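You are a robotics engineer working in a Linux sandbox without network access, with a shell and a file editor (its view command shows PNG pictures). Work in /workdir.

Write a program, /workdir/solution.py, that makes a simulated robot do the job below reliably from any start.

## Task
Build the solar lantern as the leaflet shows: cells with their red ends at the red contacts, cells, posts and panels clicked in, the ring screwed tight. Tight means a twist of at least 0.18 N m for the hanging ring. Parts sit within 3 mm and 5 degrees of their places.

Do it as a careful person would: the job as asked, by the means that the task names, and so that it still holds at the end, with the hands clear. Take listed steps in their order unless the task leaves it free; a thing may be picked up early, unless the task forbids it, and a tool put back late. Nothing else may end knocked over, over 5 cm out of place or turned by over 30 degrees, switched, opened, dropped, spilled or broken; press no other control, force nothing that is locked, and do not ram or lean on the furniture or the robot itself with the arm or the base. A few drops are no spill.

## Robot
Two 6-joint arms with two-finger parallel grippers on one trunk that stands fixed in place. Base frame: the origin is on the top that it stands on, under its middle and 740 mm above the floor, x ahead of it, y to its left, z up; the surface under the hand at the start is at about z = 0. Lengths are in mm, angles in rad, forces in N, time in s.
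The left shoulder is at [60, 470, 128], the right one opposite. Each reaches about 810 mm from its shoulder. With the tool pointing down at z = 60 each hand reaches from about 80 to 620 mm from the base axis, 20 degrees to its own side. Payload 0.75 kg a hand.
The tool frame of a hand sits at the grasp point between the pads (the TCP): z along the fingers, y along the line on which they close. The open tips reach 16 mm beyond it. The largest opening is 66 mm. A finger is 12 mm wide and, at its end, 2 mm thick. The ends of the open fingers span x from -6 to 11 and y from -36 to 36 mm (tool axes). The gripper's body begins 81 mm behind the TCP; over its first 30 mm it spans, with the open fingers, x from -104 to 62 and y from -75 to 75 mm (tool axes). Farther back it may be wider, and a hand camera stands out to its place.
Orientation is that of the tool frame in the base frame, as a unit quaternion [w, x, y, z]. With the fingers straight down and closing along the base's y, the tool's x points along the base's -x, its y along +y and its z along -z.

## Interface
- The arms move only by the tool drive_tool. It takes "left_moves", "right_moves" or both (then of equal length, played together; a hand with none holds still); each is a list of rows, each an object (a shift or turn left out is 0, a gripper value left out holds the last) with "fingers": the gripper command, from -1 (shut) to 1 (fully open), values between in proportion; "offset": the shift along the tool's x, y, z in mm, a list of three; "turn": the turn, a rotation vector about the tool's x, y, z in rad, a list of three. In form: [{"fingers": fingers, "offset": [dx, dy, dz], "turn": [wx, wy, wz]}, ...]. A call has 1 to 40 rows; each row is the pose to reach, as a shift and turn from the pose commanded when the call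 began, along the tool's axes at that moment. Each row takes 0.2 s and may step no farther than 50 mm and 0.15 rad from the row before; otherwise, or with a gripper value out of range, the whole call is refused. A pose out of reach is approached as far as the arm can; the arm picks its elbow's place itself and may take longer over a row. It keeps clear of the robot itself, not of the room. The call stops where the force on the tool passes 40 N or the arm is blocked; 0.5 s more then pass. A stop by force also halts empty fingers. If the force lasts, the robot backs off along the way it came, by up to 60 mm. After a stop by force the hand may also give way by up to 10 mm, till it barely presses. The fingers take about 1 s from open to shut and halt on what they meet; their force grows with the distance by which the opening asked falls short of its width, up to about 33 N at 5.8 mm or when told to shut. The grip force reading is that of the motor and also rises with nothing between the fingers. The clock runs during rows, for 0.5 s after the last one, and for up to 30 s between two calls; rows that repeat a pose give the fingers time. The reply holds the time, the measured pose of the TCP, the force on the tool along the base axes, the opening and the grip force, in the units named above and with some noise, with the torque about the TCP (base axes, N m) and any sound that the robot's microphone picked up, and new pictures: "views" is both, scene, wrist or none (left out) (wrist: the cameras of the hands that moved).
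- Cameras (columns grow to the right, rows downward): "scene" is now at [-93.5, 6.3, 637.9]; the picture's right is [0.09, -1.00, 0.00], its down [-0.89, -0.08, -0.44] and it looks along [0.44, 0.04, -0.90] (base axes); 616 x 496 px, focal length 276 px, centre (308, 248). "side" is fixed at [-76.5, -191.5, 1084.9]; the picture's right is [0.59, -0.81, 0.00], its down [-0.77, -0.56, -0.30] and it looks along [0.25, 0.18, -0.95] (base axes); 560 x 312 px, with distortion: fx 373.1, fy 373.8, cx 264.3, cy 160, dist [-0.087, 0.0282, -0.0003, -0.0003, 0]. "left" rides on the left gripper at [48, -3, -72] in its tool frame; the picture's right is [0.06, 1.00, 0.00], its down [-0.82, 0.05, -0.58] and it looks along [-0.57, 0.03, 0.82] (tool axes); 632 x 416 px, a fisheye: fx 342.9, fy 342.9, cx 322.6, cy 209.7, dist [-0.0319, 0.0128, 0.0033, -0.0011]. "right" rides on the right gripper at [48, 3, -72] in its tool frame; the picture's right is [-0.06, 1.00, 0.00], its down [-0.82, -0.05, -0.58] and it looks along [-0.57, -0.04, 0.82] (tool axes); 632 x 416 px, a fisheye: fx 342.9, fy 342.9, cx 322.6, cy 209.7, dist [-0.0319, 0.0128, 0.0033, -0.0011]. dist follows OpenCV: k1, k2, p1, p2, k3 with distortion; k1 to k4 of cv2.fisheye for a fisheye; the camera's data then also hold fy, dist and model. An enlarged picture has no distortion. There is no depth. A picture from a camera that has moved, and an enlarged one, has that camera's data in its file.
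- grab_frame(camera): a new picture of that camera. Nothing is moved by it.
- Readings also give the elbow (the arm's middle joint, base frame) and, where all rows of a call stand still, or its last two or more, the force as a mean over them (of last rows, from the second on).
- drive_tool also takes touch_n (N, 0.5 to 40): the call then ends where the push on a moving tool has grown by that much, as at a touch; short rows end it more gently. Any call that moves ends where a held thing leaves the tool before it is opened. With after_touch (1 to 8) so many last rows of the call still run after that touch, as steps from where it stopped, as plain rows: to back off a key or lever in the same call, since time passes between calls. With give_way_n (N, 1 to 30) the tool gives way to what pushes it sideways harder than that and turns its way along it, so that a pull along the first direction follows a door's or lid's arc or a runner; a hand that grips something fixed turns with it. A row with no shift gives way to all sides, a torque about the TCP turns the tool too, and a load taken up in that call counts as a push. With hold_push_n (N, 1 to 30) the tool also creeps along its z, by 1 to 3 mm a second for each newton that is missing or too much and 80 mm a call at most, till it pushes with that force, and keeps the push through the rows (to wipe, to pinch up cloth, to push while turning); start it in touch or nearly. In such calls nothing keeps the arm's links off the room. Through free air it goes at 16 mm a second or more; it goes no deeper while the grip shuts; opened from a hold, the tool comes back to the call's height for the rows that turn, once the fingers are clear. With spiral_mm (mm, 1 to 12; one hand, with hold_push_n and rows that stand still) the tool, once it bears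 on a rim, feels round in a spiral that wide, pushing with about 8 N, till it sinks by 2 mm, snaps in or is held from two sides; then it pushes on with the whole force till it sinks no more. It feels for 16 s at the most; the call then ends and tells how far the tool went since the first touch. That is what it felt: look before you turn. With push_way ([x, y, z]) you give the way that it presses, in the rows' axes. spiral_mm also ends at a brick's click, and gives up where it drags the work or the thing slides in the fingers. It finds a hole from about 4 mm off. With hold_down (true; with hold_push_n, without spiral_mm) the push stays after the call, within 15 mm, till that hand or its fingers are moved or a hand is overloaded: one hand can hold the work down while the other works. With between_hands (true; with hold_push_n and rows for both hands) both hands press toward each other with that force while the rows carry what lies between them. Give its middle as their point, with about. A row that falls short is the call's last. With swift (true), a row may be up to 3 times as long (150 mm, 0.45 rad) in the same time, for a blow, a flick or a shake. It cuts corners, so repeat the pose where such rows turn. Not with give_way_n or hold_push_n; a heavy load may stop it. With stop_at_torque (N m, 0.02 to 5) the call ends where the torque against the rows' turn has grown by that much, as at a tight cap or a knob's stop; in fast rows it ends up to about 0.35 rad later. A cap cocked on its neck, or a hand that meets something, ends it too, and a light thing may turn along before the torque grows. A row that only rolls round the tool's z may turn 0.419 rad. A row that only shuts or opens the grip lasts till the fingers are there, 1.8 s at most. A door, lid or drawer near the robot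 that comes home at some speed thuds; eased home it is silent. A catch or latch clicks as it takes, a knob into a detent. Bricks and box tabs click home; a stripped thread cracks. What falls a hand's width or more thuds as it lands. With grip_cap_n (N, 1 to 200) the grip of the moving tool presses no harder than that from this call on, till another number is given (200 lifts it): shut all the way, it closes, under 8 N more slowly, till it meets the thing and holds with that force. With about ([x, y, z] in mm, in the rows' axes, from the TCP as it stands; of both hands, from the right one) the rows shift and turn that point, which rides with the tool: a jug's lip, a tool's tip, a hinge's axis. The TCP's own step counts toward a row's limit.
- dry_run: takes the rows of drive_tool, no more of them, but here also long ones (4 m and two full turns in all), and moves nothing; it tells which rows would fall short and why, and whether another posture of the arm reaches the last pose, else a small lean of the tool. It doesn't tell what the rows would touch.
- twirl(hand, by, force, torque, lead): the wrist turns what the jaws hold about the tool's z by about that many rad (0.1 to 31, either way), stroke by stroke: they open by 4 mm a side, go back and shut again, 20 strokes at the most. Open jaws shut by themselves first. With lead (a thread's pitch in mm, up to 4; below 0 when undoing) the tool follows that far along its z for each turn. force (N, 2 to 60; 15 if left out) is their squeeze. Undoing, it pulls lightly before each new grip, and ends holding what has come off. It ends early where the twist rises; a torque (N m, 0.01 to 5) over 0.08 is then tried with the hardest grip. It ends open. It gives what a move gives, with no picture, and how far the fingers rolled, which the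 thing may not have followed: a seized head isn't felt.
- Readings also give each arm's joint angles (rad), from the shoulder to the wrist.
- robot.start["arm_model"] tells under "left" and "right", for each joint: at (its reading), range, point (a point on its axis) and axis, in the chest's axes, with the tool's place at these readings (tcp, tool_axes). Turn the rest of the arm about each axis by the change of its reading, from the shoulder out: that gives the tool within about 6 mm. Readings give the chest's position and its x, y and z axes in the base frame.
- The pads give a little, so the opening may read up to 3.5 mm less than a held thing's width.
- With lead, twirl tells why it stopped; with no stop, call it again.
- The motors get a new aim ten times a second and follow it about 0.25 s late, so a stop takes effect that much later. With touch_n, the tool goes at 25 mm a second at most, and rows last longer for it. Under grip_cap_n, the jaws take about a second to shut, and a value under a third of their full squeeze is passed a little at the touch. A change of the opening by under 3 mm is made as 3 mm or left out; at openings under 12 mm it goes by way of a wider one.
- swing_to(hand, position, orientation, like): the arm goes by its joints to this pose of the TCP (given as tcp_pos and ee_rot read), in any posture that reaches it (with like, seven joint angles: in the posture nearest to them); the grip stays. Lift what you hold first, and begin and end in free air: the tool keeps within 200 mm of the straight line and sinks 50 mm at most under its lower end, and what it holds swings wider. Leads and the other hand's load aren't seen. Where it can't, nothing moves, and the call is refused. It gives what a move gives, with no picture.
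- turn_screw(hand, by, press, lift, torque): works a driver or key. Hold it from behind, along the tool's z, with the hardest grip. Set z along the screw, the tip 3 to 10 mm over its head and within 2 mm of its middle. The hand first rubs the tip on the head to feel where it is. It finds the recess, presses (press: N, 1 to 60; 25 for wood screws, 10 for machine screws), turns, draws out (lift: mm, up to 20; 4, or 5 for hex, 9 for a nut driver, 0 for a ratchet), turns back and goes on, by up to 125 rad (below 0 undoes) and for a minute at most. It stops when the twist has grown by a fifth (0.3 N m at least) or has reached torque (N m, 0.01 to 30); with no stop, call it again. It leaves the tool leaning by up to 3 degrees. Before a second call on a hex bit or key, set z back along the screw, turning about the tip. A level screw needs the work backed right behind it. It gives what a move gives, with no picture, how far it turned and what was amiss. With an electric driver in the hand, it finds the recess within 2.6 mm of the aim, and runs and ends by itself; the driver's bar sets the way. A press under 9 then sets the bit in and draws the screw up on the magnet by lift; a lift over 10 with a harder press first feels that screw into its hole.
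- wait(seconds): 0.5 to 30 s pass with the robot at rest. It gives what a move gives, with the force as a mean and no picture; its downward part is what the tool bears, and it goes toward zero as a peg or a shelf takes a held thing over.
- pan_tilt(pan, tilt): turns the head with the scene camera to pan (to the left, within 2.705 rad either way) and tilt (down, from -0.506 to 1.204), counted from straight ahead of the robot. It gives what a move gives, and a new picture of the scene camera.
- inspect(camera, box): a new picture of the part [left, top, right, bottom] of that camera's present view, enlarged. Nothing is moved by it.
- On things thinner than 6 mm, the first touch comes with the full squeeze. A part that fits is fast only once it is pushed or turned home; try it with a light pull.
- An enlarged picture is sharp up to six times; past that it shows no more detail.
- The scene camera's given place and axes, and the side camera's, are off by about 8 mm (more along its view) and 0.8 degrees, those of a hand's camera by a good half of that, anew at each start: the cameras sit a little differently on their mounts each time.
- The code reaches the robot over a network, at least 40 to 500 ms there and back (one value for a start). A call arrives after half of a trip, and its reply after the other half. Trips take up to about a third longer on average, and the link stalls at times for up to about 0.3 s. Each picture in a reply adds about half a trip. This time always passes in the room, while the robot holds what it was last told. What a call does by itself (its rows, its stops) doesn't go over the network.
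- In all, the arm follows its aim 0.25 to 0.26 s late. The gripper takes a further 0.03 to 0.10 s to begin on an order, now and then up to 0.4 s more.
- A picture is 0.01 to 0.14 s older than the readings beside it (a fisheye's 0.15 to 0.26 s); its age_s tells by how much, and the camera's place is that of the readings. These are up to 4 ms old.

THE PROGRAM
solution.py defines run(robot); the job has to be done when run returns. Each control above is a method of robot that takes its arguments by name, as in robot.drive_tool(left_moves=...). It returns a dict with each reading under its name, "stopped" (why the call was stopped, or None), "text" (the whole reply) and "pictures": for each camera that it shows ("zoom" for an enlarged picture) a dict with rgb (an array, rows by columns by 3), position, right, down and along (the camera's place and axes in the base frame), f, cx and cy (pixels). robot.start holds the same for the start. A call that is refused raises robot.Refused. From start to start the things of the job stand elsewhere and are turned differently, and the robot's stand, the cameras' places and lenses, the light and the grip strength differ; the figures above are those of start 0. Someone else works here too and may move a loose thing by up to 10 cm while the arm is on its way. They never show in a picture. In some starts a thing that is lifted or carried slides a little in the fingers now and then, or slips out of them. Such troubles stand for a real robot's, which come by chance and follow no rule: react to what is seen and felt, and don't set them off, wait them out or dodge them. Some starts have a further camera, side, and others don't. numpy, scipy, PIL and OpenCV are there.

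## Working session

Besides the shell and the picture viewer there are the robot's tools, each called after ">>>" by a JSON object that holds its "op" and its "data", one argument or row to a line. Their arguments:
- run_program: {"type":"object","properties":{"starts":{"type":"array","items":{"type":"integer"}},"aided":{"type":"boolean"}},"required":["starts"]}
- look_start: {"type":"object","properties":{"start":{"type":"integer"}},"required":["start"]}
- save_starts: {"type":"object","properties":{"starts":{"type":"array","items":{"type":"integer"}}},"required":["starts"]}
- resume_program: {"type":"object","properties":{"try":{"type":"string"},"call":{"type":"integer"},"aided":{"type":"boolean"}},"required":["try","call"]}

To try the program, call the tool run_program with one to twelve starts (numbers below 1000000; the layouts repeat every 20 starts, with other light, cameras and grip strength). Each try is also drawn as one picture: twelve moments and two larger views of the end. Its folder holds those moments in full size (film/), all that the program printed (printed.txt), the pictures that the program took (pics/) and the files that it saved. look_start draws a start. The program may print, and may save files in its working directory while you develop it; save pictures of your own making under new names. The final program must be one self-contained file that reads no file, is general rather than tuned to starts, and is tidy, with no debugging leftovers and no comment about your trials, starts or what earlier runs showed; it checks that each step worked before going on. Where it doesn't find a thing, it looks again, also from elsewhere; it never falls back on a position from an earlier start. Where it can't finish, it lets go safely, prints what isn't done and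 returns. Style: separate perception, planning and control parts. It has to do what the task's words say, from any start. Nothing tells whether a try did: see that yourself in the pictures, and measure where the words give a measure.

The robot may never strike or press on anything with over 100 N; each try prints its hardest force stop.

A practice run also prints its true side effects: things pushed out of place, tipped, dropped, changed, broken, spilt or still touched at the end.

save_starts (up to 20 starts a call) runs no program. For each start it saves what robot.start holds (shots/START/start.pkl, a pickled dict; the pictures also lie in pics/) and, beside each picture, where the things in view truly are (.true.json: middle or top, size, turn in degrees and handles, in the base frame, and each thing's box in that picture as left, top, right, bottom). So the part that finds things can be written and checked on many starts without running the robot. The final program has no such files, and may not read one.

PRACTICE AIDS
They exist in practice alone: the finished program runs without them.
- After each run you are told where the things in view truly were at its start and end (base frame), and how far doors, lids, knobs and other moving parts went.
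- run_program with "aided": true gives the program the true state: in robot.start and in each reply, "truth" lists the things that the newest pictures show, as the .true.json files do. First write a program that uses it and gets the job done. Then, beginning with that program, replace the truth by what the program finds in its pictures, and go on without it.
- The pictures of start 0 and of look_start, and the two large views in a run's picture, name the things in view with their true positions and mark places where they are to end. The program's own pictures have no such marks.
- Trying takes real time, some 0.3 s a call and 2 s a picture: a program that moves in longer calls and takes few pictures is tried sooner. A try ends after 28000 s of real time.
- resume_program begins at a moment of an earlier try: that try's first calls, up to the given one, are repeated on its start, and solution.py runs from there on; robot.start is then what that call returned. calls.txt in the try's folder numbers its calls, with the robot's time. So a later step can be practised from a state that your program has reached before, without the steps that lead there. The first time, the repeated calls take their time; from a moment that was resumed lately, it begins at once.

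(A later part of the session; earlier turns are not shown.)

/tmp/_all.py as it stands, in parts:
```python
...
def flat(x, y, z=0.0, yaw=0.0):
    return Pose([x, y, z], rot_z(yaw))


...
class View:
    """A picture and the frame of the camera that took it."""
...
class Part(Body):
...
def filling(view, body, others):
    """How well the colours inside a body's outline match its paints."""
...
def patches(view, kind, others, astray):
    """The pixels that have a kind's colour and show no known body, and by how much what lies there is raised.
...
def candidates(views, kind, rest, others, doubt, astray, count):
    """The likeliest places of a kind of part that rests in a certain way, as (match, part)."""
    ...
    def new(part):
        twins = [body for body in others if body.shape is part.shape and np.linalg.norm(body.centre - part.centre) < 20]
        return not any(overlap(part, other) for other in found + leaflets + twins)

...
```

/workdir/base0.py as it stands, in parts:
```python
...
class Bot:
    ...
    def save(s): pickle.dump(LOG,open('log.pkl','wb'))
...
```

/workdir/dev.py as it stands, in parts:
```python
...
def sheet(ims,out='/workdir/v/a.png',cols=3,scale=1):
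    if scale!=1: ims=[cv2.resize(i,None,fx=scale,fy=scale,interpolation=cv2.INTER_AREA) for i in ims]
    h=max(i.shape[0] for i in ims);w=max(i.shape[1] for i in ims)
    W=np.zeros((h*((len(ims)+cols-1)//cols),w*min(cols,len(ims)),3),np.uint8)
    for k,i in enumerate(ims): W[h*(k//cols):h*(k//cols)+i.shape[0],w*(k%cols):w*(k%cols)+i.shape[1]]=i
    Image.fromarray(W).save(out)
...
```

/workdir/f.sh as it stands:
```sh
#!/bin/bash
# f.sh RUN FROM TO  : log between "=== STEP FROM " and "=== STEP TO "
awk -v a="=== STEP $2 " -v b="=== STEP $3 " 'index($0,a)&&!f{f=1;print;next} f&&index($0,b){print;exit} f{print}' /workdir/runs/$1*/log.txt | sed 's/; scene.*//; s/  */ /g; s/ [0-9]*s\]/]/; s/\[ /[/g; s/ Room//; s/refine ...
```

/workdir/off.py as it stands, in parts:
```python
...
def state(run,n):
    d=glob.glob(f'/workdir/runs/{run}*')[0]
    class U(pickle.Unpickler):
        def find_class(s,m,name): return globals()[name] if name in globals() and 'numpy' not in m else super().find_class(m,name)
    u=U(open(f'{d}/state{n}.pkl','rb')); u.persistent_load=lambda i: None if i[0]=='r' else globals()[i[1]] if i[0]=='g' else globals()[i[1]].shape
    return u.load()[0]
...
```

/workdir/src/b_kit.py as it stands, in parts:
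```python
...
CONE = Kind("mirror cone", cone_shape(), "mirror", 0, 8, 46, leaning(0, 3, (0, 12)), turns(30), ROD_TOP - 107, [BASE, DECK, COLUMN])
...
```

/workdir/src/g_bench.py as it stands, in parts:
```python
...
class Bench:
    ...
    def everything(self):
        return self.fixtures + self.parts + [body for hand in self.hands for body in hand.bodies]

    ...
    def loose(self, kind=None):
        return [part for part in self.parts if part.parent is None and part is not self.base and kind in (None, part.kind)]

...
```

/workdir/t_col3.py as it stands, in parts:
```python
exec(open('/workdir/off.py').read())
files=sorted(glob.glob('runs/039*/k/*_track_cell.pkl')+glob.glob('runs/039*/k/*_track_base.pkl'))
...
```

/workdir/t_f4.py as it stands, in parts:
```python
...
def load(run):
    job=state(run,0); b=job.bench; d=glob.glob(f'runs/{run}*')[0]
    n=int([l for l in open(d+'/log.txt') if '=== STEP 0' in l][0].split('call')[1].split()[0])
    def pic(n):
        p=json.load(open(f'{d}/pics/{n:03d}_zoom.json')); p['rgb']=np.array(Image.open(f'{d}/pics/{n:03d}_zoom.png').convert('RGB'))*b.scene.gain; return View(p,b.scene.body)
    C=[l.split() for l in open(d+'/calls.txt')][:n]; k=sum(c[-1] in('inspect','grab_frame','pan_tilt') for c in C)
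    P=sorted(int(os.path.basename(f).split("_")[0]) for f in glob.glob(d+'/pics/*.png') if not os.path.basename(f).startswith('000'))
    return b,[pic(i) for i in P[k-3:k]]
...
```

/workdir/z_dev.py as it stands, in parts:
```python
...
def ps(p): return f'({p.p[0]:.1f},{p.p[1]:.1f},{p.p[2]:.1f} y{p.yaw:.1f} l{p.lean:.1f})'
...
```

```bash
cd /workdir && cat src/c_track.py; cat off.py z_dev.py x_job.py
```

```text
# ---------------------------------------------------------------- perception: fitting shapes to pictures

OPPONENT = np.array([[1 / 3, 1 / 3, 1 / 3], [1.3, -1.3, 0], [-0.65, -0.65, 1.3]]).T
SLIDE = 26


def tone(rgb):
    """Log brightness and two log colour ratios."""
    return np.log(np.maximum(rgb, 0) + 25.0) @ OPPONENT


class View:
    """A picture and the frame of the camera that took it."""

    def __init__(self, picture, camera):
        self.camera = camera
        self.rgb = np.asarray(picture["rgb"], np.float32)
        self.height, self.width = self.rgb.shape[:2]
        self.f = float(picture["f"])
        self.centre = np.array([picture["cx"], picture["cy"]]) - 0.5
        self.dist = np.array(picture["dist"]) if picture.get("model") == "fisheye" else None
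        self.smooth = cv2.GaussianBlur(self.rgb, (0, 0), 0.7)
        self.halved, self.gradients = None, {}

    def coarser(self, level):
        """The same view at 1 / 2 ** level of its size."""
        if level == 0:
            return self
        if self.halved is None:
            half = self.halved = copy.copy(self)
            half.smooth = cv2.pyrDown(self.smooth)
            half.height, half.width = half.smooth.shape[:2]
            half.f, half.centre, half.gradients = self.f / 2, self.centre / 2, {}
        return self.halved.coarser(level - 1)

    def slopes(self, scale):
        """The gradients of the three tones in the picture shrunk by scale, with a blank border."""
        if scale not in self.gradients:
            small = cv2.resize(self.smooth, None, fx=1 / scale, fy=1 / scale, interpolation=cv2.INTER_AREA)
            tones = cv2.GaussianBlur(tone(small).astype(np.float32), (0, 0), 0.8)
            slopes = np.dstack([cv2.Sobel(tones, cv2.CV_32F, *order) / 3 for order in ((1, 0), (0, 1))])
            self.gradients[scale] = np.pad(slopes, ((SLIDE, SLIDE + 2), (SLIDE, SLIDE + 2), (0, 0)))
        return self.gradients[scale]

    def project(self, points):
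        return self.project_local(self.camera.pose.inv()(np.atleast_2d(points)))

    def project_local(self, points):
        if self.dist is None:
            return points[:, :2] / np.maximum(points[:, 2:], 1.0) * self.f + self.centre
        off_axis = np.hypot(points[:, 0], points[:, 1]) + 1e-9
        angle = np.arctan2(off_axis, points[:, 2])
        bent = angle * np.polyval(np.r_[self.dist[::-1], 1], np.minimum(angle, 1.4) ** 2)
        return points[:, :2] * (bent / off_axis * self.f)[:, None] + self.centre

    def rays(self, pixels):
        xy = (np.atleast_2d(pixels) - self.centre) / self.f
        if self.dist is None:
            return unit(np.c_[xy, np.ones(len(xy))]) @ self.camera.pose.R.T
        bent = np.hypot(xy[:, 0], xy[:, 1]) + 1e-9
        angle = bent
        for _ in range(6):
            angle = bent / np.polyval(np.r_[self.dist[::-1], 1], angle ** 2)
        return np.c_[xy * (np.sin(angle) / bent)[:, None], np.cos(angle)] @ self.camera.pose.R.T

    def on_level(self, pixels, z):
        """Where the rays through these pixels meet the level z."""
        rays, eye = self.rays(pixels), self.camera.pose.p
        return eye + rays * ((z - eye[2]) / rays[:, 2:])

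    def scale(self, body):
        """Pixels to the millimetre, at a body."""
        return self.f / np.linalg.norm(body.centre - self.camera.pose.p)

    def inside(self, pixels, margin=0):
        return ((pixels >= margin) & (pixels < [self.width - 1 - margin, self.height - 1 - margin])).all(-1)

    def colours(self, pixels):
        grid = np.asarray(pixels, np.float32).reshape(len(pixels), -1, 2)
        return cv2.remap(self.smooth, grid, None, cv2.INTER_LINEAR, borderMode=cv2.BORDER_REPLICATE)


def cast(bodies, eye, rays):
    """What each ray meets first: its distance, expected tone, the tone's spread and the body."""
    on_table = -rays[:, 2:] * (600 + eye[2]) > eye[2]
    paint = np.where(on_table, PAINTS["table"], PAINTS["room"]).astype(float)
    depth, upward, met = np.full(len(rays), np.inf), np.ones(len(rays)), np.full(len(rays), -1)
    for index, body in enumerate(bodies):
        pose = body.pose
        reach, normal, solid = body.shape.cast(pose.inv()(eye), rays @ pose.R)
        first = reach < depth
        if first.any():
            depth[first], met[first] = reach[first], index
            upward[first] = normal[first] @ pose.R[2]
            paint[first] = np.array([PAINTS[s.paint] for s in body.shape.solids])[solid[first]]
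    shade = 0.66 + 0.34 * np.maximum(upward, -0.3)
    return depth, tone(paint[:, :3] * shade[:, None]), paint[:, 3], met


class Outline:
    """Points on the edges of one body that a view should show, with the contrast expected there."""

    def __init__(self, view, body, others, spacing=5.0):
        self.view, self.body = view, body
        shape, pose, eye = body.shape, body.pose, view.camera.pose.p
        facing = shape.normals @ pose.inv()(eye) > shape.offsets
        one, two = facing[shape.edges[:, 2]], facing[shape.edges[:, 3]]
        edges = shape.edges[np.where(shape.edges[:, 4], one != two, one | two)]
        corners = view.project(pose(shape.vertices))
        lengths = np.minimum(np.linalg.norm(corners[edges[:, 0]] - corners[edges[:, 1]], axis=1), 900)
        ends = np.cumsum(np.r_[0, lengths])
        marks = np.arange(spacing / 2, ends[-1], spacing)
        index = np.searchsorted(ends, marks, side="right") - 1
        self.ends, self.share = edges[index, :2], ((marks - ends[index]) / lengths[index])[:, None]
        start, finish = shape.vertices[self.ends[:, 0]], shape.vertices[self.ends[:, 1]]
        self.points = start + (finish - start) * self.share
        self.pixels = view.project(pose(self.points))
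        along = unit(view.project(pose(self.points + 0.1 * unit(finish - start))) - self.pixels)
        self.normals = along[:, ::-1] * [1, -1]
        world = pose(self.points)
        self.keep(view.inside(self.pixels, 4) & (view.camera.pose.inv()(world)[:, 2] > 10) & (world[:, 2] > shape.rack))

        bodies = [body] + [b for b in others if b is not body]
        sight = pose(self.points) - eye
        self.depth = np.linalg.norm(sight, axis=1)
        self.keep(cast(bodies, eye, unit(sight))[0] > self.depth - 0.7)
        sides = [cast(bodies, eye, view.rays(self.pixels + self.normals * step)) for step in (-1.2, 1.2)]
        self.tones = np.stack([side[1] for side in sides], 1)
        self.spread = np.stack([side[2] for side in sides], 1)
        self.contrast = self.tones[:, 1] - self.tones[:, 0]
        clear = np.linalg.norm(self.contrast, axis=1) > 0.09
        clear |= (self.spread.max(1) > 1.5) & (sides[0][3] != sides[1][3])
        for depth, _, _, met in sides:
            clear &= (met == 0) | (depth > self.depth - 4)
        self.keep(clear)

    def __len__(self):
        return len(self.points)

    def keep(self, mask):
        for name, value in list(vars(self).items()):
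            if isinstance(value, np.ndarray):
                setattr(self, name, value[mask])

    def search(self, reach):
        """Find the likeliest edges of the picture across each point, up to reach pixels away."""
        steps = np.arange(-reach - 3, reach + 4)
        line = self.pixels[:, None] + self.normals[:, None] * steps[:, None]
        along = (self.normals[:, ::-1] * [1, -1])[:, None]
        profile = sum(self.view.colours(line + along * shift) for shift in (-1.5, 0, 1.5)) / 3
        steep = np.linalg.norm((profile[:, 2:] - profile[:, :-2]) @ OPPONENT, axis=2)
        left, middle, right = steep[:, 1:-3], steep[:, 2:-2], steep[:, 3:-1]
        offsets = steps[3:-3] + 0.5 * (right - left) / np.maximum(2 * middle - left - right, 1e-3)
        tones = tone(profile)
        before, after = tones[:, 1:-5], tones[:, 5:-1]
        change = after - before
        size = np.linalg.norm(change, axis=2)
        wanted = np.linalg.norm(self.contrast, axis=1)[:, None]
        agree = (change * unit(self.contrast)[:, None]).sum(2) / (size + 1e-9)
        unsure = (self.spread.max(1) > 1.5)[:, None] & (wanted < 0.45)
        agree = np.where(unsure, np.maximum(np.abs(agree), 0.7), agree)
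        worth = np.clip((agree - 0.3) / 0.55, 0, 1) * np.clip(size / (0.05 + 0.25 * wanted), 0, 1) ** 2
        for side, seen in enumerate((before, after)):
            miss = (seen - self.tones[:, side, None]) / (self.spread[:, side, None, None] * [0.55, 0.65, 0.6])
            worth = worth / (1 + (miss ** 2).sum(2) ** 2 / 4)
        worth *= (middle > left) & (middle >= right) & (middle > 2.5) & self.view.inside(line[:, 3:-3], 2)
        best = np.argsort(-worth, axis=1)[:, :4]
        self.worth = np.take_along_axis(worth, best, 1)
        self.offsets = np.take_along_axis(offsets, best, 1)

    def match(self, sigma):
        """How far each point lies from its edge, and how much that counts."""
        moved = ((self.view.project(self.body.pose(self.points)) - self.pixels) * self.normals).sum(1)
        miss = self.offsets - moved[:, None]
        weight = self.worth * np.exp(-0.5 * (miss / sigma) ** 2)
        total = weight.sum(1)
        return (weight * miss).sum(1) / (total + 1e-12), total / (total + 0.15)

    def jacobian(self, nodes, normals=None):
        """Pixels across the edge for each twist of each free frame."""
        normals = self.normals if normals is None else normals
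        world = self.body.pose(self.points)
        here = self.view.project(world)
        slope = np.stack([((self.view.project(world + 0.05 * axis) - here) * normals).sum(1) / 0.05
                          for axis in np.eye(3)], 1)
        carriers, holders = self.body.chain(), self.view.camera.chain()
        J = np.zeros((len(world), 6 * len(nodes)))
        for i, node in enumerate(nodes):
            sign = (node in carriers) - (node in holders)
            if sign:
                pose = node.pose
                J[:, 6 * i:6 * i + 6] = sign * np.c_[slope @ pose.R, np.cross(world - pose.p, slope) @ pose.R]
        return J

    def noise(self):
        """Pixel error of one point, widened since neighbours err together."""
        return 2.5 * np.hypot(0.4, 0.1 * self.view.f / self.depth)

    def trust(self):
        """Bold edges count more than faint creases."""
        return np.clip(np.linalg.norm(self.contrast, axis=1) / 0.5, 0.3, 1.3)

    def borne_out(self):
        """Which of the points lie on a fitting edge."""
        return self.match(np.hypot(1.0, 0.3 * self.view.f / self.depth)[:, None])[1] > 0.5

    def support(self):
        return float(np.average(self.borne_out(), weights=self.trust())) if len(self) else 0.0


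def spread(xy=0.0, z=0.0, lean=0.0, yaw=0.0):
    """Standard deviations (mm, degrees) of a frame along and about its own axes."""
    return np.r_[np.ones(2) * xy, z, np.radians(np.r_[np.ones(2) * lean, yaw])] + 1e-5


class Fit:
    """Moves free frames so that the shapes' edges fall on the pictures' edges."""

    def __init__(self, free, others):
        self.nodes = list(free)
        self.others = others
        self.priors = [node.local for node in self.nodes]
        self.stiffness = 1 / np.concatenate([free[node] for node in self.nodes]) ** 2
        self.outlines = []
        self.covariance = np.diag(1 / self.stiffness)

    def state(self):
        return [node.local for node in self.nodes]

    def restore(self, state):
        for node, local in zip(self.nodes, state):
            node.local = local

    def drift(self):
        return np.concatenate([prior.twist_to(node.local) for prior, node in zip(self.priors, self.nodes)])

    def step(self, rows):
        H, g = np.diag(self.stiffness), -self.stiffness * self.drift()
        for J, miss, weight in rows:
            H += J.T @ (J * weight[:, None])
            g += J.T @ (miss * weight)
        self.covariance = np.linalg.inv(H)
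        for node, twist in zip(self.nodes, (self.covariance @ g).reshape(-1, 6)):
            node.local = node.local.nudged(twist)

    def trace(self, sights, spacing):
        outlines = [Outline(view, body, self.others, spacing) for view, bodies in sights for body in bodies]
        return [outline for outline in outlines if len(outline)]

    def refine(self, sights, play=1.0, finest=True):
        """sights pairs each view with the bodies to fit in it; play is how far off they may be, in mm."""
        passes = [play / 2 ** i for i in range(8) if i == 0 or play / 2 ** i > 0.45]
        for error in passes[:None if finest else 3]:
            self.outlines, reaches = [], []
            for view, bodies in sights:
                for body in bodies:
                    pixels = error * view.scale(body)
                    level = int(np.clip(np.ceil(np.log2(pixels / 6)), 0, 3))
                    for outline in self.trace([(view.coarser(level), [body])], 3.0 if level else 4.5):
                        reaches.append(int(np.clip(1.5 * pixels / 2 ** level + 1, 3, 14)))
                        outline.search(reaches[-1])
                        self.outlines.append(outline)
            jacobians = [outline.jacobian(self.nodes) for outline in self.outlines]
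            for share in np.linspace(1, 0, 7):
                rows = []
                for outline, J, reach in zip(self.outlines, jacobians, reaches):
                    sigma = 0.9 * (reach / 1.8) ** share
                    miss, weight = outline.match(sigma)
                    rows.append((J, miss, weight * outline.trust() / (outline.noise() ** 2 + sigma ** 2)))
                self.step(rows)
        return self

    def support(self, bodies=None, view=None):
        """Share and number of the traced points that the pictures bear out; of some bodies or one view, if those are named."""
        chosen = [o for o in self.outlines if (bodies is None or o.body in bodies) and (view is None or o.view.camera is view.camera)]
        found = sum(o.support() * len(o) for o in chosen)
        return found / max(1, sum(map(len, chosen))), found

    def merit(self, view):
        """A view's support, marked down if it rests on few points. Edges count alike, whichever way they run."""
        outlines = [o for o in self.outlines if o.view.camera is view.camera]
        traced = sum((o.normals.T * o.trust()) @ o.normals for o in outlines) + 2 * np.eye(2)
        found = sum((o.normals.T * o.trust() * o.borne_out()) @ o.normals for o in outlines) + np.zeros((2, 2))
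        count = self.support(view=view)[1]
        return np.trace(np.linalg.solve(traced, found)) / 2 * count / (count + 40)

    def strain(self):
        """The farthest drift of a free frame, in standard deviations."""
        return np.abs(self.drift() * np.sqrt(self.stiffness)).max()

    def shifts(self, view, bodies, reach, count):
        """Slide the bodies' outline over the picture: its best shifts and their scores."""
        scale = max(1.0, reach / SLIDE)
        outlines = self.trace([(view, bodies)], 2.5 * scale + 2)
        if sum(map(len, outlines)) < 8:
            return outlines, []
< truncated lines 299-311 >
...mns[i], rows[i]]) - r) * scale) for i in best]

    def follow(self, outlines, shift):
        """Move the free frames so that the outlines shift by so many pixels."""
        count = sum(map(len, outlines))
        for _ in range(3):
            rows = []
            for o in outlines:
                miss = o.pixels + shift - o.view.project(o.body.pose(o.points))
                for axis in range(2):
                    J = o.jacobian(self.nodes, np.tile(np.eye(2)[axis], (len(o), 1)))
                    rows.append((J, miss[:, axis], np.full(len(o), 1.0 / count)))
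            self.step(rows)

    def acquire(self, view, bodies, reach, variants=(), tries=3, play=5.0):
        """Search widely. Each variant is a frame and a twist to try on it first."""
        start, found = self.state(), []
        for node, twist in [(self.nodes[0], np.zeros(6))] + list(variants):
            self.restore(start)
            node.local = node.local.nudged(twist)
            outlines, peaks = self.shifts(view, bodies, reach, 2)
            found += [(score, shift, outlines, self.state()) for score, shift in peaks]
        best, priors = (-1, start), self.priors
        for _, shift, outlines, state in sorted(found, key=lambda entry: -entry[0])[:tries]:
            self.restore(state)
            self.priors = state
            self.follow(outlines, shift)
            self.priors = priors
            self.refine([(view, bodies)], play, finest=False)
            share, count = self.support()
            merit = share * np.sqrt(count) * np.exp(-0.01 * (self.stiffness * self.drift() ** 2).sum())
            if merit > best[0]:
                best = merit, self.state()
        self.restore(best[1])
        return self.refine([(view, bodies)])


def edge_evidence(view, points, sign):
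    """For each point of a line that leads out of a thing, how likely it lies on an edge that no bolder edge comes before.

    With a sign, only edges count at which the picture gets brighter (1) or darker (-1)."""
    pixels = view.project(points)
    along = unit(np.gradient(pixels, axis=0))
    aside = along[:, None, ::-1] * [1, -1] * np.array([-1.0, 0, 1])[:, None]
    before, after = (tone(view.colours((pixels + along * step)[:, None] + aside).mean(1)) for step in (-1.5, 1.5))
    boldness = np.linalg.norm(after - before, axis=1) * view.inside(pixels, 3)
    size = sign * (after - before)[:, 0] * view.inside(pixels, 3) if sign else boldness
    peaks = np.flatnonzero((size == maximum_filter1d(size, 13)) & (size > 0.012))
    passed = np.maximum.accumulate(boldness)[np.maximum(peaks - 15, 0)]
    worth = 5 * size[peaks] / (size[peaks] + 0.03) / (1 + (passed / 0.2) ** 4)
    return (worth - 0.5 * ((np.arange(len(size))[:, None] - peaks) / 4) ** 2).max(1, initial=0)


def match_ends(view, pane, frame):
    """Seen edge-on, a pane shows little but its ends and a bright bevel.

    Shifts and swings the frame that carries it, within the pane's plane, till these lie on edges of the picture."""
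    half, blunt = np.sign(pane.pose.inv()(view.camera.pose.p)[0]) * (pane.shape.vertices[:, 0].max() - np.array([0, 0.75]))
    marks = frame.pose.inv()(pane.pose([[half, 0, 3], [half, 0, 80], [blunt, 0, 83], [-blunt, 0, 83]]))
    # Places in the plane are complex numbers: the frame's z, and its x.
    places, eye = marks @ [1j, 0, 1], frame.pose.inv()(view.camera.pose.p) @ [1j, 0, 1]
    onward = np.sign(np.angle((places[3] - eye) / (places[1] - eye)))
    grid = np.arange(-12, 12, 0.25), np.arange(-8, 16, 0.5), np.arange(-0.3, 0.3, 0.004)
    x, z, swing = np.meshgrid(*grid, indexing="ij", sparse=True)
    score = -1.2 * sum(np.log1p(value ** 2 / 2) for value in (x / 3, z / 1, swing / 0.012))
    for mark, place, sign, outward in zip(marks, places, (0, -1, 1, 0), onward * np.array([-1, -1, -1, 1])):
        angles = np.arange(-0.25, 0.25, 0.0007)
        line = eye + (place - eye) * np.exp(1j * outward * angles)
        evidence = edge_evidence(view, frame.pose(np.c_[line.imag, np.full(len(line), mark[1]), line.real]), sign)
        moved = place * np.exp(1j * swing) + z + 1j * x
        score = score + np.interp(outward * np.angle((moved - eye) / (place - eye)), angles, evidence, 0, 0)
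    x, z, swing = (values[i] for values, i in zip(grid, np.unravel_index(score.argmax(), score.shape)))
    frame.local = frame.local.nudged([x, 0, z, 0, swing, 0])
"""offline: exec this, then job=state('019',15)"""
import sys,os,glob; sys.path.insert(0,'/workdir')
exec(open('/workdir/dev.py').read())
_keep=(Fit.refine,Fit.acquire,find_parts)
exec(open('/workdir/z_dev.py').read()); Fit.refine,Fit.acquire,find_parts=_keep
def state(run,n):
    d=glob.glob(f'/workdir/runs/{run}*')[0]
    class U(pickle.Unpickler):
        def find_class(s,m,name): return globals()[name] if name in globals() and 'numpy' not in m else super().find_class(m,name)
    u=U(open(f'{d}/state{n}.pkl','rb')); u.persistent_load=lambda i: None if i[0]=='r' else globals()[i[1]] if i[0]=='g' else globals()[i[1]].shape
    return u.load()[0]
def snap(path):
    class U(pickle.Unpickler):
        def find_class(s,m,name): return globals()[name] if name in globals() and 'numpy' not in m else super().find_class(m,name)
    u=U(open(path,'rb')); u.persistent_load=lambda i: None if i[0]=='r' else globals()[i[1]] if i[0]=='g' else globals()[i[1]].shape
    return u.load()
Bench.track=_track; Fit.merit=_merit; Bench.fit_lantern=_fl
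import pickle,io,os,time,base64,zlib,traceback,types
from PIL import Image
np.set_printoptions(precision=2,suppress=True,linewidth=220)
class DEV: quiet=0; calls=0; n=0; depth=0; link=None; truth=None; snaps=True; t0=time.time(); keep=False
def LOG(*a):
    t=DEV.link.reply.get('clock',0) if DEV.link else 0
    with open('log.txt','a') as f: print(f'[{DEV.calls} {t:.0f}s]'+' '*DEV.depth,*a,file=f)
def tw(t): return ' '.join(f'{x:.1f}' for x in t[:3])+' |'+' '.join(f'{x:.1f}' for x in np.degrees(t[3:6]))
def ps(p): return f'({p.p[0]:.1f},{p.p[1]:.1f},{p.p[2]:.1f} y{p.yaw:.1f} l{p.lean:.1f})'
def nm(b):
    if hasattr(b,'kind'): return b.kind.name
    for h in (DEV.link.hands if DEV.link else []):
        if b is h.tool: return h.side+'.tool'
        if b is h.camera: return h.side+'.cam'
        if b is h.pinch: return 'pinch'
        if b in h.fingers: return 'finger'
    return 'scene' if b.shape is None else 'body'
def SNAP(view,bodies,others,label=''):
    DEV.n+=1
    if not DEV.snaps: return DEV.n
    os.makedirs('o',exist_ok=True)
    im=np.clip(view.rgb,0,255).astype(np.uint8).copy()
    for b in bodies:
        o=Outline(view,b,others,5)
        if not len(o): continue
        o.search(3); w=o.match(1.4)[1]
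        for p,x in zip(o.pixels,w): cv2.circle(im,(int(p[0]*16),int(p[1]*16)),14,(0,0,255) if x>.5 else (255,0,255),-1,cv2.LINE_AA,4)
    cv2.putText(im,f'{DEV.n} c{DEV.calls} {label}',(4,18),0,.6,(255,128,0),2)
    Image.fromarray(im).save(f'o/{DEV.n:04d}.jpg',quality=88); return DEV.n
def report(fit,sights,what):
    ns=[SNAP(v,bs,fit.others,what) for v,bs in sights[-2:]]
    bodies=list(dict.fromkeys(b for _,bs in sights for b in bs))
    sup=', '.join(f'{nm(b)} {fit.support([b])[0]:.2f}/{fit.support([b])[1]:.0f}' for b in bodies)
    LOG(what,ns,sup,';','; '.join(f'{nm(n)} {tw(d)}' for n,d in zip(fit.nodes,fit.drift().reshape(-1,6))))
def hush(fn,after=None):
    def w(*a,**k):
        DEV.quiet+=1
        try: r=fn(*a,**k)
        finally: DEV.quiet-=1
        if after and not DEV.quiet: after(r,*a,**k)
        return r
    return w
Fit.refine=hush(Fit.refine,lambda r,s,sights,*a,**k:report(s,sights,'refine'))
Fit.acquire=hush(Fit.acquire,lambda r,s,v,bs,*a,**k:report(s,[(v,bs)],'acquire'))
find_parts=hush(find_parts,lambda r,vs,kinds,others,*a,**k:LOG('found',len(r),'of',len(kinds),[SNAP(v,r,others+r,'find') for v in vs],'; '.join(nm(p)+ps(p.pose) for p in r)))
_call=Link.call
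def call(self,name,**k):
    DEV.link=self; r=_call(self,name,**k); DEV.calls+=1
    if r.get('truth'): DEV.truth=r['truth']
    extra=[l for l in r['text'].split('\n') if l and not l.startswith(('left_','right_','chest','head','clock','taken')) and 'joints allow' not in l and 'cy of its own' not in l]
    if r.get('stopped') or extra: LOG('CALL',name,r.get('stopped'),extra)
    return r
Link.call=call
def fmt(x):
    if isinstance(x,Pose): return ps(x)
    if isinstance(x,Body): return nm(x)
    if isinstance(x,Hand): return x.side
    if isinstance(x,Kind): return x.name
    if isinstance(x,(float,np.floating)): return f'{x:.2f}'
    if isinstance(x,(list,tuple)): return '['+','.join(fmt(y) for y in x[:6])+']'
    if isinstance(x,(np.ndarray,int,str,bool,np.bool_)) or x is None: return str(x)
    return type(x).__name__
def trace(cls,name,after=None):
    fn=getattr(cls,name)
    def w(self,*a,**k):
        head=' '.join([name,*[fmt(x) for x in a if not isinstance(x,np.ndarray)]])
        if cls is not Arm: LOG('>',head)
        DEV.depth+=1
        try: r=fn(self,*a,**k)
        except Setback as e: LOG('!',name,e); raise
        finally: DEV.depth-=1
        x=after(self,r,*a,**k) if after else None
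        if r is not None or x: LOG('<',head if cls is Arm else name,'' if r is None else fmt(r),x or '')
        return r
    setattr(cls,name,w)
def _persist(o):
    if isinstance(o,type) and globals().get(o.__name__) is o and o.__module__==Pose.__module__: return ('g',o.__name__)
    if isinstance(o,Kind): return ('g',next(n for n,v in globals().items() if v is o))
    if isinstance(o,Shape):
        for n,v in globals().items():
            if isinstance(v,Kind) and v.shape is o: return ('s',n)
    if DEV.link and o is DEV.link.robot: return ('r',)
def SAVE(name,obj):
    with open(name,'wb') as f:
        p=pickle.Pickler(f); p.persistent_id=_persist; p.dump(obj)
def LOAD(data,robot=None):
    u=pickle.Unpickler(io.BytesIO(data)); u.persistent_load=lambda i: robot if i[0]=='r' else globals()[i[1]] if i[0]=='g' else globals()[i[1]].shape
    return u.load()
def _slim(self):
    rgb=np.clip(self.rgb if getattr(self,'keep',0) else self.rgb[:8,:8],0,255).astype(np.uint8); f=io.BytesIO(); Image.fromarray(rgb).save(f,'JPEG',quality=97,subsampling=0)
    return dict(vars(self),gradients={},halved=None,smooth=None,rgb=f.getvalue())
def _fat(self,d):
    vars(self).update(d); self.rgb=np.array(Image.open(io.BytesIO(self.rgb)) if isinstance(self.rgb,bytes) else self.rgb).astype(np.float32); self.smooth=cv2.GaussianBlur(self.rgb,(0,0),0.7)
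View.__getstate__=_slim; View.__setstate__=_fat
Link.__getstate__=lambda s: dict(vars(s),reply={k:v for k,v in s.reply.items() if k!='pictures'})
def TRUTH(parts):
    T=DEV.truth or []; T=T['things'] if isinstance(T,dict) else T; out=[]
    for p in parts:
        c=[x for x in T if p.kind.name.split()[-1].lower() in x['name'].lower()]
        if c:
            x=min(c,key=lambda x:np.linalg.norm(p.centre-x['centre'])); out.append(f"{nm(p)} {p.centre-x['centre']} y{wrap(p.pose.yaw-x['yaw'],p.kind.period or 1):.1f}")
    LOG('truth:','; '.join(out))
def _st(s):
    h=s.hand; r=s.link.reply; x=f"F{np.array(r[h.side+'_force'])} w{h.width:.1f}"
    return x+(f' load{ps(DEV.bench.base.pose.inv()@h.load.pose)}' if h.load and DEV.bench.base and DEV.bench.base is not h.load and abs(h.load.pose.p[1])<140 else '')
def _miss(s,goal): return 'miss '+str(s.hand.tool.pose.p-goal.p)+str(np.degrees(rotvec(s.hand.tool.pose.R@goal.R.T)))+' '+_st(s)
trace(Arm,'travel',lambda s,r,room,goal:_miss(s,goal))
trace(Arm,'slide',lambda s,r,goal,*a,**k:_miss(s,goal))
trace(Arm,'dip',lambda s,r,goal,point,h:f'miss {s.hand.tool.pose(point)-goal(point)} droop{s.droop[3:5]*1e3} '+_st(s))
for n in('press','relax','roll'): trace(Arm,n,lambda s,r,*a,**k:_st(s))
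for n in list(vars(Builder)):
    if not n.startswith('_') and n not in ('build','rise','tight','clicks_due','draw_out','stand_lantern','over','height'): trace(Builder,n)
for n in ('examine','locate','check_grip','check_pane','find_lantern','survey','search'): trace(Bench,n)
_solve=Calibration.solve
def solve(s):
    r=_solve(s); DEV.cal=r; return r
Calibration.solve=solve
confirm=hush(confirm,lambda r,v,p,*a,**k:LOG('confirm',nm(p),f'{r:.2f}'))
_track=Bench.track; _merit=Fit.merit
def merit(s,view):
    DEV.sups.append((s,s.support(view=view),s.drift()[:6])); return _merit(s,view)
DEV.sups=[]; Fit.merit=merit
def KEEP(name,bench,views,*a):
    os.makedirs('k',exist_ok=True)
    for v in views: v.keep=True
    SAVE(f'k/{DEV.calls:04d}_{name}.pkl',(bench,*a))
    for v in views: v.keep=False
def track(s,views,bodies,frame,*a,**k):
    KEEP('track_'+nm(bodies[0]).split()[-1],s,views,views,bodies,frame,*a)
    before=frame.local; DEV.sups=[]; DEV.quiet+=1
    try: r=_track(s,views,bodies,frame,*a,**k)
    finally: DEV.quiet-=1
    hs={}
    for f,c,d in DEV.sups: hs.setdefault(f,[]).append(f'{c[0]:.2f}/{c[1]:.0f}')
    LOG('track',nm(bodies[0]),[SNAP(v,bodies,s.everything(),'track') for v in views],' | '.join(' '.join(h) for h in hs.values()),'WIDE' if r!=DEV.sups[0][1][0] else '','=>',tw(before.twist_to(frame.local)))
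    return r
Bench.track=track
_fl=Bench.fit_lantern
def fit_lantern(s,sights,play,free):
    if free: KEEP('sight',s,[v for v,_ in sights],sights,play,free)
    return _fl(s,sights,play,free)
Bench.fit_lantern=fit_lantern
def TT(*names):
    T=DEV.truth or []; T=T['things'] if isinstance(T,dict) else T; B=[x for x in T if 'base' in x['name']]
    if not B: return
    B=flat(*B[0]['centre'][:2],0,B[0]['yaw']); f=lambda x:B.inv()(x['centre'])[:2]
    LOG('TRUE base',ps(B),'; '.join(f"{x['name']} {f(x).round(0)} z{x['foot_top_z'][0]} y{wrap(x['yaw']-B.yaw):.0f} t{x['tilt']}" for x in T if names[0] in x['name'] and np.abs(f(x)).max()<60))
STATE=None; STOP=18
class Stop(Exception): pass
_install,_recover,_prepare=Builder.install,Builder.recover,Bench.prepare
def install(job,kind,seat):
    if not job.setbacks: SAVE(f'state{job.done}.pkl',(job,DEV.calls))
    if job.done>=STOP: raise Stop
    LOG('=== STEP',job.done,'call',DEV.calls,'real',round(time.time()-DEV.t0),'setbacks',job.setbacks)
    _install(job,kind,seat); LOG('clicks',job.bench.link.clicks); TT(kind.name.split()[-1].lower())
def recover(job):
    SAVE(f'state{job.done}r{job.setbacks}.pkl',(job,DEV.calls)); LOG(f'=== STEP {job.done}r{job.setbacks} call',DEV.calls); _recover(job)
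def prepare(b,n):
    try: _prepare(b,n)
    finally: LOG('cal',getattr(DEV,'cal',None))
    TRUTH(b.parts)
Builder.install,Builder.recover,Bench.prepare=install,recover,prepare
def run(robot):
    if STATE: job,DEV.calls=LOAD(zlib.decompress(base64.b85decode(STATE)),robot); DEV.bench=job.bench; DEV.link=job.bench.link
    else: DEV.bench=Bench(robot); job=Builder(DEV.bench)
    try:
        job.build(); job.finish(); job.bench.scene.view(corners_of(job.bench.lantern())); TT('')
    except Stop: pass
    except Exception: LOG(traceback.format_exc()); print(traceback.format_exc()[-400:])
    print('done',job.done,'unheard',job.unheard); LOG('end call',DEV.calls,'real',round(time.time()-DEV.t0))
```

```bash
cd /workdir && python3 - <<'E'
from PIL import Image
import glob,numpy as np
def im(r,n): return Image.open(glob.glob(f'runs/{r}*/o/{n:04d}.jpg')[0])
import re
out=[]
for r in ('044_start74','044_start75','044_start82'):
    L=open(glob.glob(f'runs/{r}*/log.txt')[0]).read()
    L=L[L.index('DROP mirror'):]
    ns=re.findall(r'found \d+ of \d+ \[([\d, ]+)\]',L)[:2]
    print(r,ns)
    a=[int(x) for x in ns[0].split(',')]; b=int(ns[1].split(',')[0])
    out.append([im(r,a[-1]).resize((520,420)),im(r,b)])
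W=Image.new('RGB',(1160,420*3))
for i,(a,b) in enumerate(out): W.paste(a,(0,420*i)); W.paste(b,(524,420*i))
W.save('v/a.png')
E
```

```text
044_start74 ['124, 125, 126, 127', '128']
044_start75 ['114, 115, 116, 117', '118']
044_start82 ['130, 131, 132, 133', '134']
```

View /workdir/v/a.png

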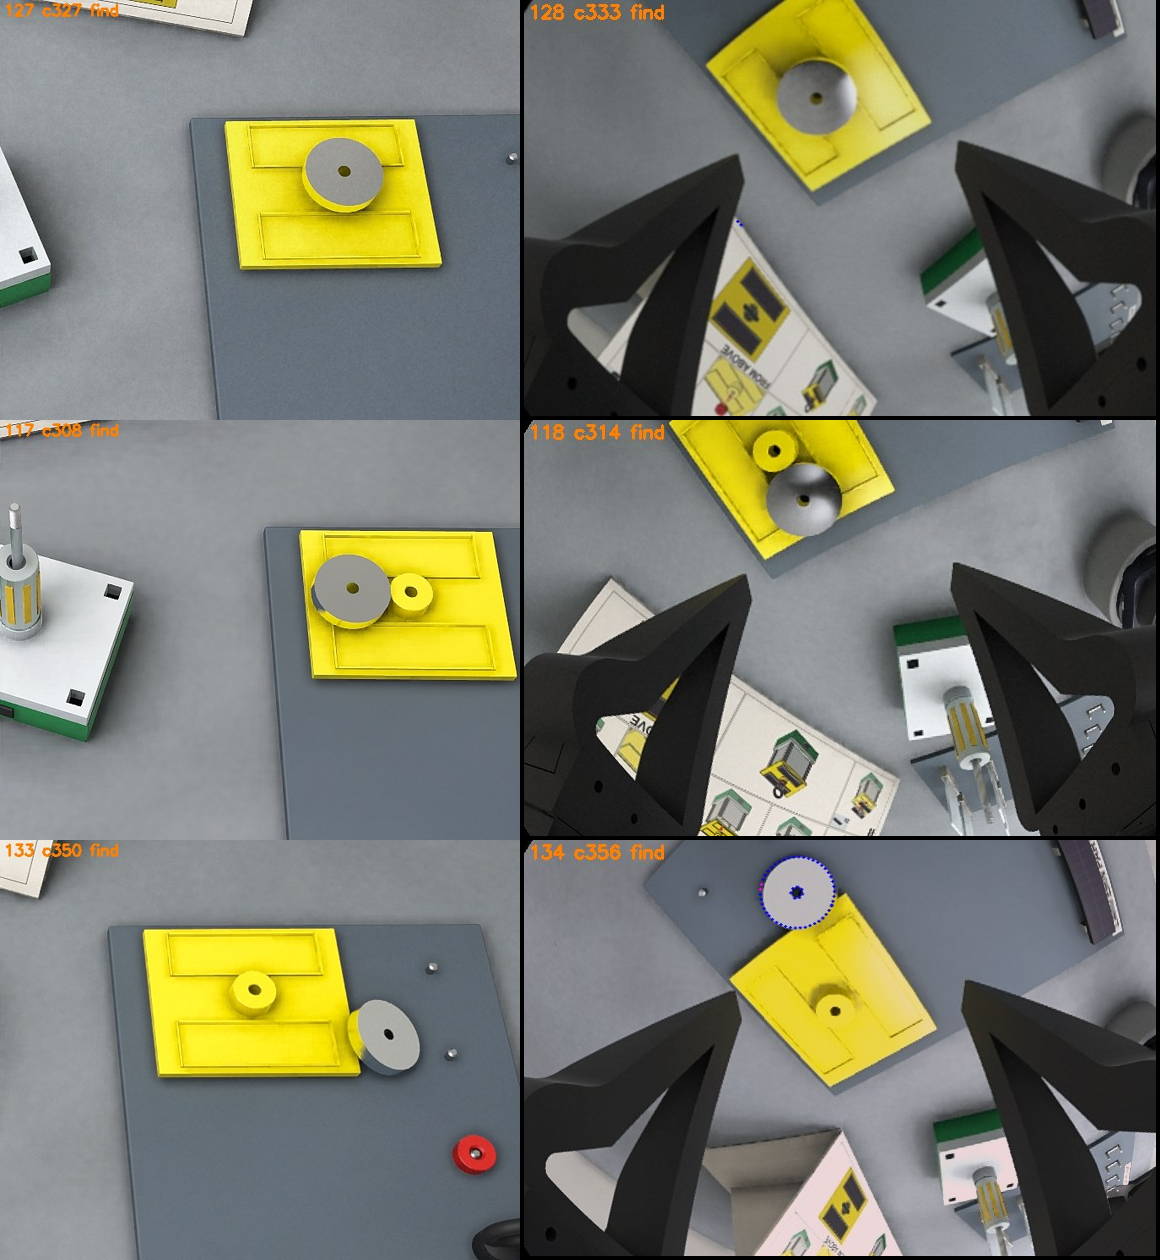

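```bash
cd /workdir && ls runs/044_start74*/ | head -50 | tr '\n' ' '; ls runs/044_start74*/pics | sed -n 120,140p; cat dev.py | head -40; sed -n 296,312p src/c_track.py; W=200 ./f.sh 044_start82 4r1 4r2 confirm| tail -14
```

```text
calls.txt film film.png k log.txt o pics printed.txt solution.py state0.pkl state1.pkl state2.pkl state3.pkl state4.pkl state4r1.pkl state4r2.pkl state4r3.pkl state4r4.pkl state4r5.pkl state4r6.pkl state4r7.pkl state4r8.pkl state4r9.pkl 188_zoom.png
189_zoom.json
189_zoom.png
199_zoom.json
199_zoom.png
200_zoom.json
200_zoom.png
204_zoom.json
204_zoom.png
205_zoom.json
205_zoom.png
207_zoom.json
207_zoom.png
208_zoom.json
208_zoom.png
213_zoom.json
213_zoom.png
214_zoom.json
214_zoom.png
221_zoom.json
221_zoom.png
import sys; sys.path.insert(0,"/workdir")
import glob,pickle,json,time,sys,os
_src=''.join(open(f).read() for f in sorted(glob.glob('/workdir/src/[a-y]_*.py')))
open('/tmp/_all.py','w').write(_src)
exec(compile(_src,'/tmp/_all.py','exec'))
from PIL import Image
np.set_printoptions(precision=2,suppress=True,linewidth=200)
def campose(c):
    u,_,v=np.linalg.svd(np.array([c['right'],c['down'],c['along']]).T); return Pose(c['position'],u@v)
def draw(view,bodies,others,k=1,crop=None,label=None):
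    im=cv2.resize(np.clip(view.rgb,0,255).astype(np.uint8),None,fx=k,fy=k,interpolation=cv2.INTER_CUBIC)
    for b in bodies:
        o=Outline(view,b,others,4)
        if not len(o): continue
        o.search(3); w=o.match(1.2)[1]
        for p,x in zip((o.pixels+.5)*k-.5,w): cv2.circle(im,(int(p[0]*16),int(p[1]*16)),12,(0,0,255) if x>.5 else (255,0,255),-1,cv2.LINE_AA,4)
    if crop: im=np.ascontiguousarray(im[int(crop[1]*k):int(crop[3]*k),int(crop[0]*k):int(crop[2]*k)])
    if label: cv2.putText(im,label,(4,16),0,.55,(255,128,0),2)
    return im
def sheet(ims,out='/workdir/v/a.png',cols=3,scale=1):
    if scale!=1: ims=[cv2.resize(i,None,fx=scale,fy=scale,interpolation=cv2.INTER_AREA) for i in ims]
    h=max(i.shape[0] for i in ims);w=max(i.shape[1] for i in ims)
    W=np.zeros((h*((len(ims)+cols-1)//cols),w*min(cols,len(ims)),3),np.uint8)
    for k,i in enumerate(ims): W[h*(k//cols):h*(k//cols)+i.shape[0],w*(k%cols):w*(k%cols)+i.shape[1]]=i
    Image.fromarray(W).save(out)
def dimfit(items,keys,rounds=4,sig=3.0,reach=(6,4,3,3)):
    """items: list of (view, [(body,maker)], others, free dict)"""
    for rd in range(rounds):
        nodes=[];sg=[]
        for v,bs,ot,fr in items:
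            for n,s in fr.items():
                if n not in nodes: nodes.append(n); sg.append(s)
        N=6*len(nodes); outs=[]
        makers={b:m for v,bs,ot,fr in items for b,m in bs}
        dV={}
        for b,m in makers.items():
            b.shape=m(); dV[b]=[]
            for k in keys:
                D[k]+=.01; dV[b].append((m().vertices-b.shape.vertices)/.01); D[k]-=.01
            dV[b]=np.array(dV[b])
        outlines = self.trace([(view, bodies)], 2.5 * scale + 2)
        if sum(map(len, outlines)) < 8:
            return outlines, []
        r = int(reach / scale + 1e-6)
        slopes = view.slopes(scale)[SLIDE - r:, SLIDE - r:]
        score = np.zeros((2 * r + 1, 2 * r + 1), np.float32)
        for o in outlines:
            wanted = np.linalg.norm(o.contrast, axis=1)
            filters = (o.normals[:, :, None] * unit(o.contrast)[:, None]).reshape(-1, 6).astype(np.float32)
            for (u, v), mix, size in zip(np.round((o.pixels + 0.5) / scale - 0.5).astype(int), filters, wanted):
                window = slopes[v:v + 2 * r + 1, u:u + 2 * r + 1]
                score += np.clip(window @ mix / (0.04 + 0.35 * size), -0.2, 1) * min(1.0, 0.3 + size)
        score /= sum(map(len, outlines)) + 10
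        rows, columns = np.nonzero(score == cv2.dilate(score, np.ones((5, 5), np.uint8)))
        best = np.argsort(-score[rows, columns])[:count]
        return outlines, [(score[rows[i], columns[i]], (np.array([columns[i], rows[i]]) - r) * scale) for i in best]

[351] LANDED [([202.0, -286.0, 19.0], -109.0, 21, [2.0, 36.0])] seen []
[352] === STEP 4 call 352 real 609 setbacks 1
[352] > install mirror cone (0.0,0.0,107.0 y0.0 l0.0)
[352] > fetch mirror cone (0.0,0.0,107.0 y0.0 l0.0)
[352] > search mirror cone
[356] found 1 of 1 [134] mirror cone(201.6,-290.2,7.9 y-0.5 l3.1)
[356] > examine mirror cone
[358] > locate right mirror cone
[361] track mirror cone [135, 136] 0.36/82 0.36/36 | 0.71/163 0.71/68 | 0.71/163 0.71/68 | 0.34/79 0.36/36 => -0.3 -0.5 0.2 |0.1 -0.0 0.0
[361] ! locate the mirror cone is not where it was seen
[361] ! examine the mirror cone is not where it was seen
[361] ! fetch the mirror cone is not where it was seen
[361] ! install the mirror cone is not where it was seen
[361] === STEP 4r2 call 361
```

```bash
cd /workdir && cat >> off.py <<'E'
def pics(run,a,b,bench,cam=None):
    d=glob.glob(f'/workdir/runs/{run}*')[0]; out=[]; cam=cam or bench.scene
    for f in sorted(glob.glob(f'{d}/pics/*.png')):
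        if a<=int(os.path.basename(f).split('_')[0])<=b:
            j=json.load(open(f[:-3]+'json')); j.setdefault('f',j.get('fx')); 
            out.append(View(dict(j,rgb=np.array(Image.open(f).convert('RGB'))*cam.gain),cam.body))
    return out
E
cat runs/044_start74*/pics/324_zoom.json; grep -n "^32[2-9]\|^33[0-4]" runs/044_start74*/calls.txt | cut -c1-150
cat > t_c.py <<'E'
exec(open('/workdir/off.py').read())
LOG=lambda *a:None
ims=[]
for r,n in (('044_start74',324),('044_start75',305),('044_start82',347)):
    job=state(r,'4r1'); b=job.bench; vs=pics(r,n,n+3,b); print(r,len(vs))
    b.parts.remove(b.loose(CONE)[0]); oth=b.everything(); v=vs[-1]
    g,ra=patches(v,CONE,oth,True); print(len(g),(ra>0).sum())
    for m,p in candidates(vs,CONE,flat(0,0,8),oth,.7,True,6): print(f'{m:.2f}',ps(p.pose),f'{filling(v,p,oth):.2f}')
    im=np.clip(v.rgb,0,255).astype(np.uint8).copy()
    for x,y in g: im[y,x]=(255,0,0)
    ims.append(im)
sheet(ims)
E
python3 t_c.py
```

```text
322:322 502.1 s drive_tool
323:323 502.2 s inspect
324:324 502.5 s inspect
325:325 502.7 s inspect
326:326 502.8 s inspect
327:327 503.7 s inspect
328:328 505.2 s grab_frame
329:329 505.3 s inspect
330:330 507.1 s drive_tool
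331:331 511.1 s drive_tool
332:332 512.2 s wait
333:333 512.4 s grab_frame
334:334 513.7 s drive_tool
044_start74 2
13106 11
0.10 (353.9,36.4,7.9 y-0.5 l3.7) 0.15
0.02 (356.3,-90.5,8.0 y-0.5 l0.3) 0.39
0.13 (371.2,89.6,7.9 y-0.5 l2.7) 0.22
0.13 (382.0,84.5,8.0 y-0.5 l1.9) 0.20
0.03 (365.4,-91.2,8.0 y-0.5 l0.0) 0.32
0.14 (356.7,91.0,8.0 y-0.5 l0.4) 0.21
044_start75 2
11805 6
0.45 (265.2,210.3,8.0 y-0.5 l1.5) 0.27
0.35 (252.0,234.3,8.0 y-0.5 l0.8) 0.00
0.29 (286.0,177.9,8.0 y-0.5 l0.6) 0.34
0.10 (385.0,-114.3,8.0 y-0.5 l0.5) 0.30
0.24 (312.3,135.5,8.0 y-0.5 l0.2) 0.44
0.13 (384.2,-120.7,8.0 y-0.5 l0.5) 0.33
044_start82 2
11926 5
0.12 (85.0,-111.5,8.0 y-0.5 l0.5) 0.00
0.11 (84.3,-111.5,8.0 y-0.5 l0.4) 0.00
0.20 (385.6,115.2,8.0 y-0.5 l0.5) 0.38
0.12 (82.6,-111.9,8.0 y-0.5 l0.2) 0.00
0.22 (339.2,-21.9,8.0 y-0.5 l2.7) 0.21
0.14 (337.5,118.9,8.0 y-0.5 l0.4) 0.55cat: 'runs/044_start74*/pics/324_zoom.json': No such file or directory
```

```bash
cd /workdir && ls runs/044_start74*/pics | grep png | tr '\n' ' ' | cut -c1400-2300; echo; grep -c . runs/044_start74*/calls.txt; cat runs/044_start74*/pics/325_zoom.json; grep -n "drive_tool\|wait" runs/044_start74*/calls.txt | sed -n 100,104p; sed -n 316,330p runs/044_start74*/calls.txt
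```

```text
.png 355_zoom.png 356_zoom.png 362_zoom.png 363_zoom.png 364_zoom.png 365_zoom.png 366_zoom.png 367_scene.png 368_zoom.png 372_right.png 376_zoom.png 377_zoom.png 379_zoom.png 380_zoom.png 381_zoom.png 382_zoom.png 383_zoom.png 384_zoom.png 388_right.png 393_right.png 397_zoom.png 398_zoom.png 400_zoom.png 401_zoom.png 402_zoom.png 403_zoom.png 404_zoom.png 405_zoom.png 409_right.png 414_right.png 418_zoom.png 419_zoom.png 421_zoom.png 422_zoom.png 423_zoom.png 424_zoom.png 425_zoom.png 426_zoom.png 430_right.png 434_right.png 439_zoom.png 440_zoom.png 442_zoom.png 443_zoom.png 444_zoom.png 445_zoom.png 446_zoom.png 447_zoom.png 451_right.png 455_right.png 459_zoom.png 460_zoom.png 462_zoom.png 463_zoom.png 464_zoom.png 465_zoom.png 466_zoom.png 468_zoom.png 472_right.png 476_right.png 480_zoom.png 481_zoom.png 483_zoom.png 484_zoom.png 485_zoom.png 486_zoom.png 487_zoom.png 488_zoom.png 

500
157:157 273.6 s drive_tool
158:158 274.9 s drive_tool
159:159 276.0 s wait
162:162 277.6 s drive_tool
163:163 279.6 s drive_tool
316 489.1 s wait
317 489.4 s inspect
318 489.5 s inspect
319 494.2 s drive_tool
320 495.6 s drive_tool
321 496.4 s swing_to
322 502.1 s drive_tool
323 502.2 s inspect
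324 502.5 s inspect
325 502.7 s inspect
326 502.8 s inspect
327 503.7 s inspect
328 505.2 s grab_frame
329 505.3 s inspect
330 507.1 s drive_toolcat: 'runs/044_start74*/pics/325_zoom.json': No such file or directory
```

```bash
cd /workdir && for x in "74 320" "75 300" "82 345"; do set -- $x; ls runs/044_start$1*/pics | grep png | awk -F_ -v a=$2 '$1>=a&&$1<a+18' | tr '\n' ' '; echo; done
```

```text
320_zoom.png 326_zoom.png 327_zoom.png 337_zoom.png 
301_zoom.png 302_zoom.png 307_zoom.png 308_zoom.png 317_zoom.png 
349_zoom.png 350_zoom.png 360_zoom.png 361_zoom.png 
```

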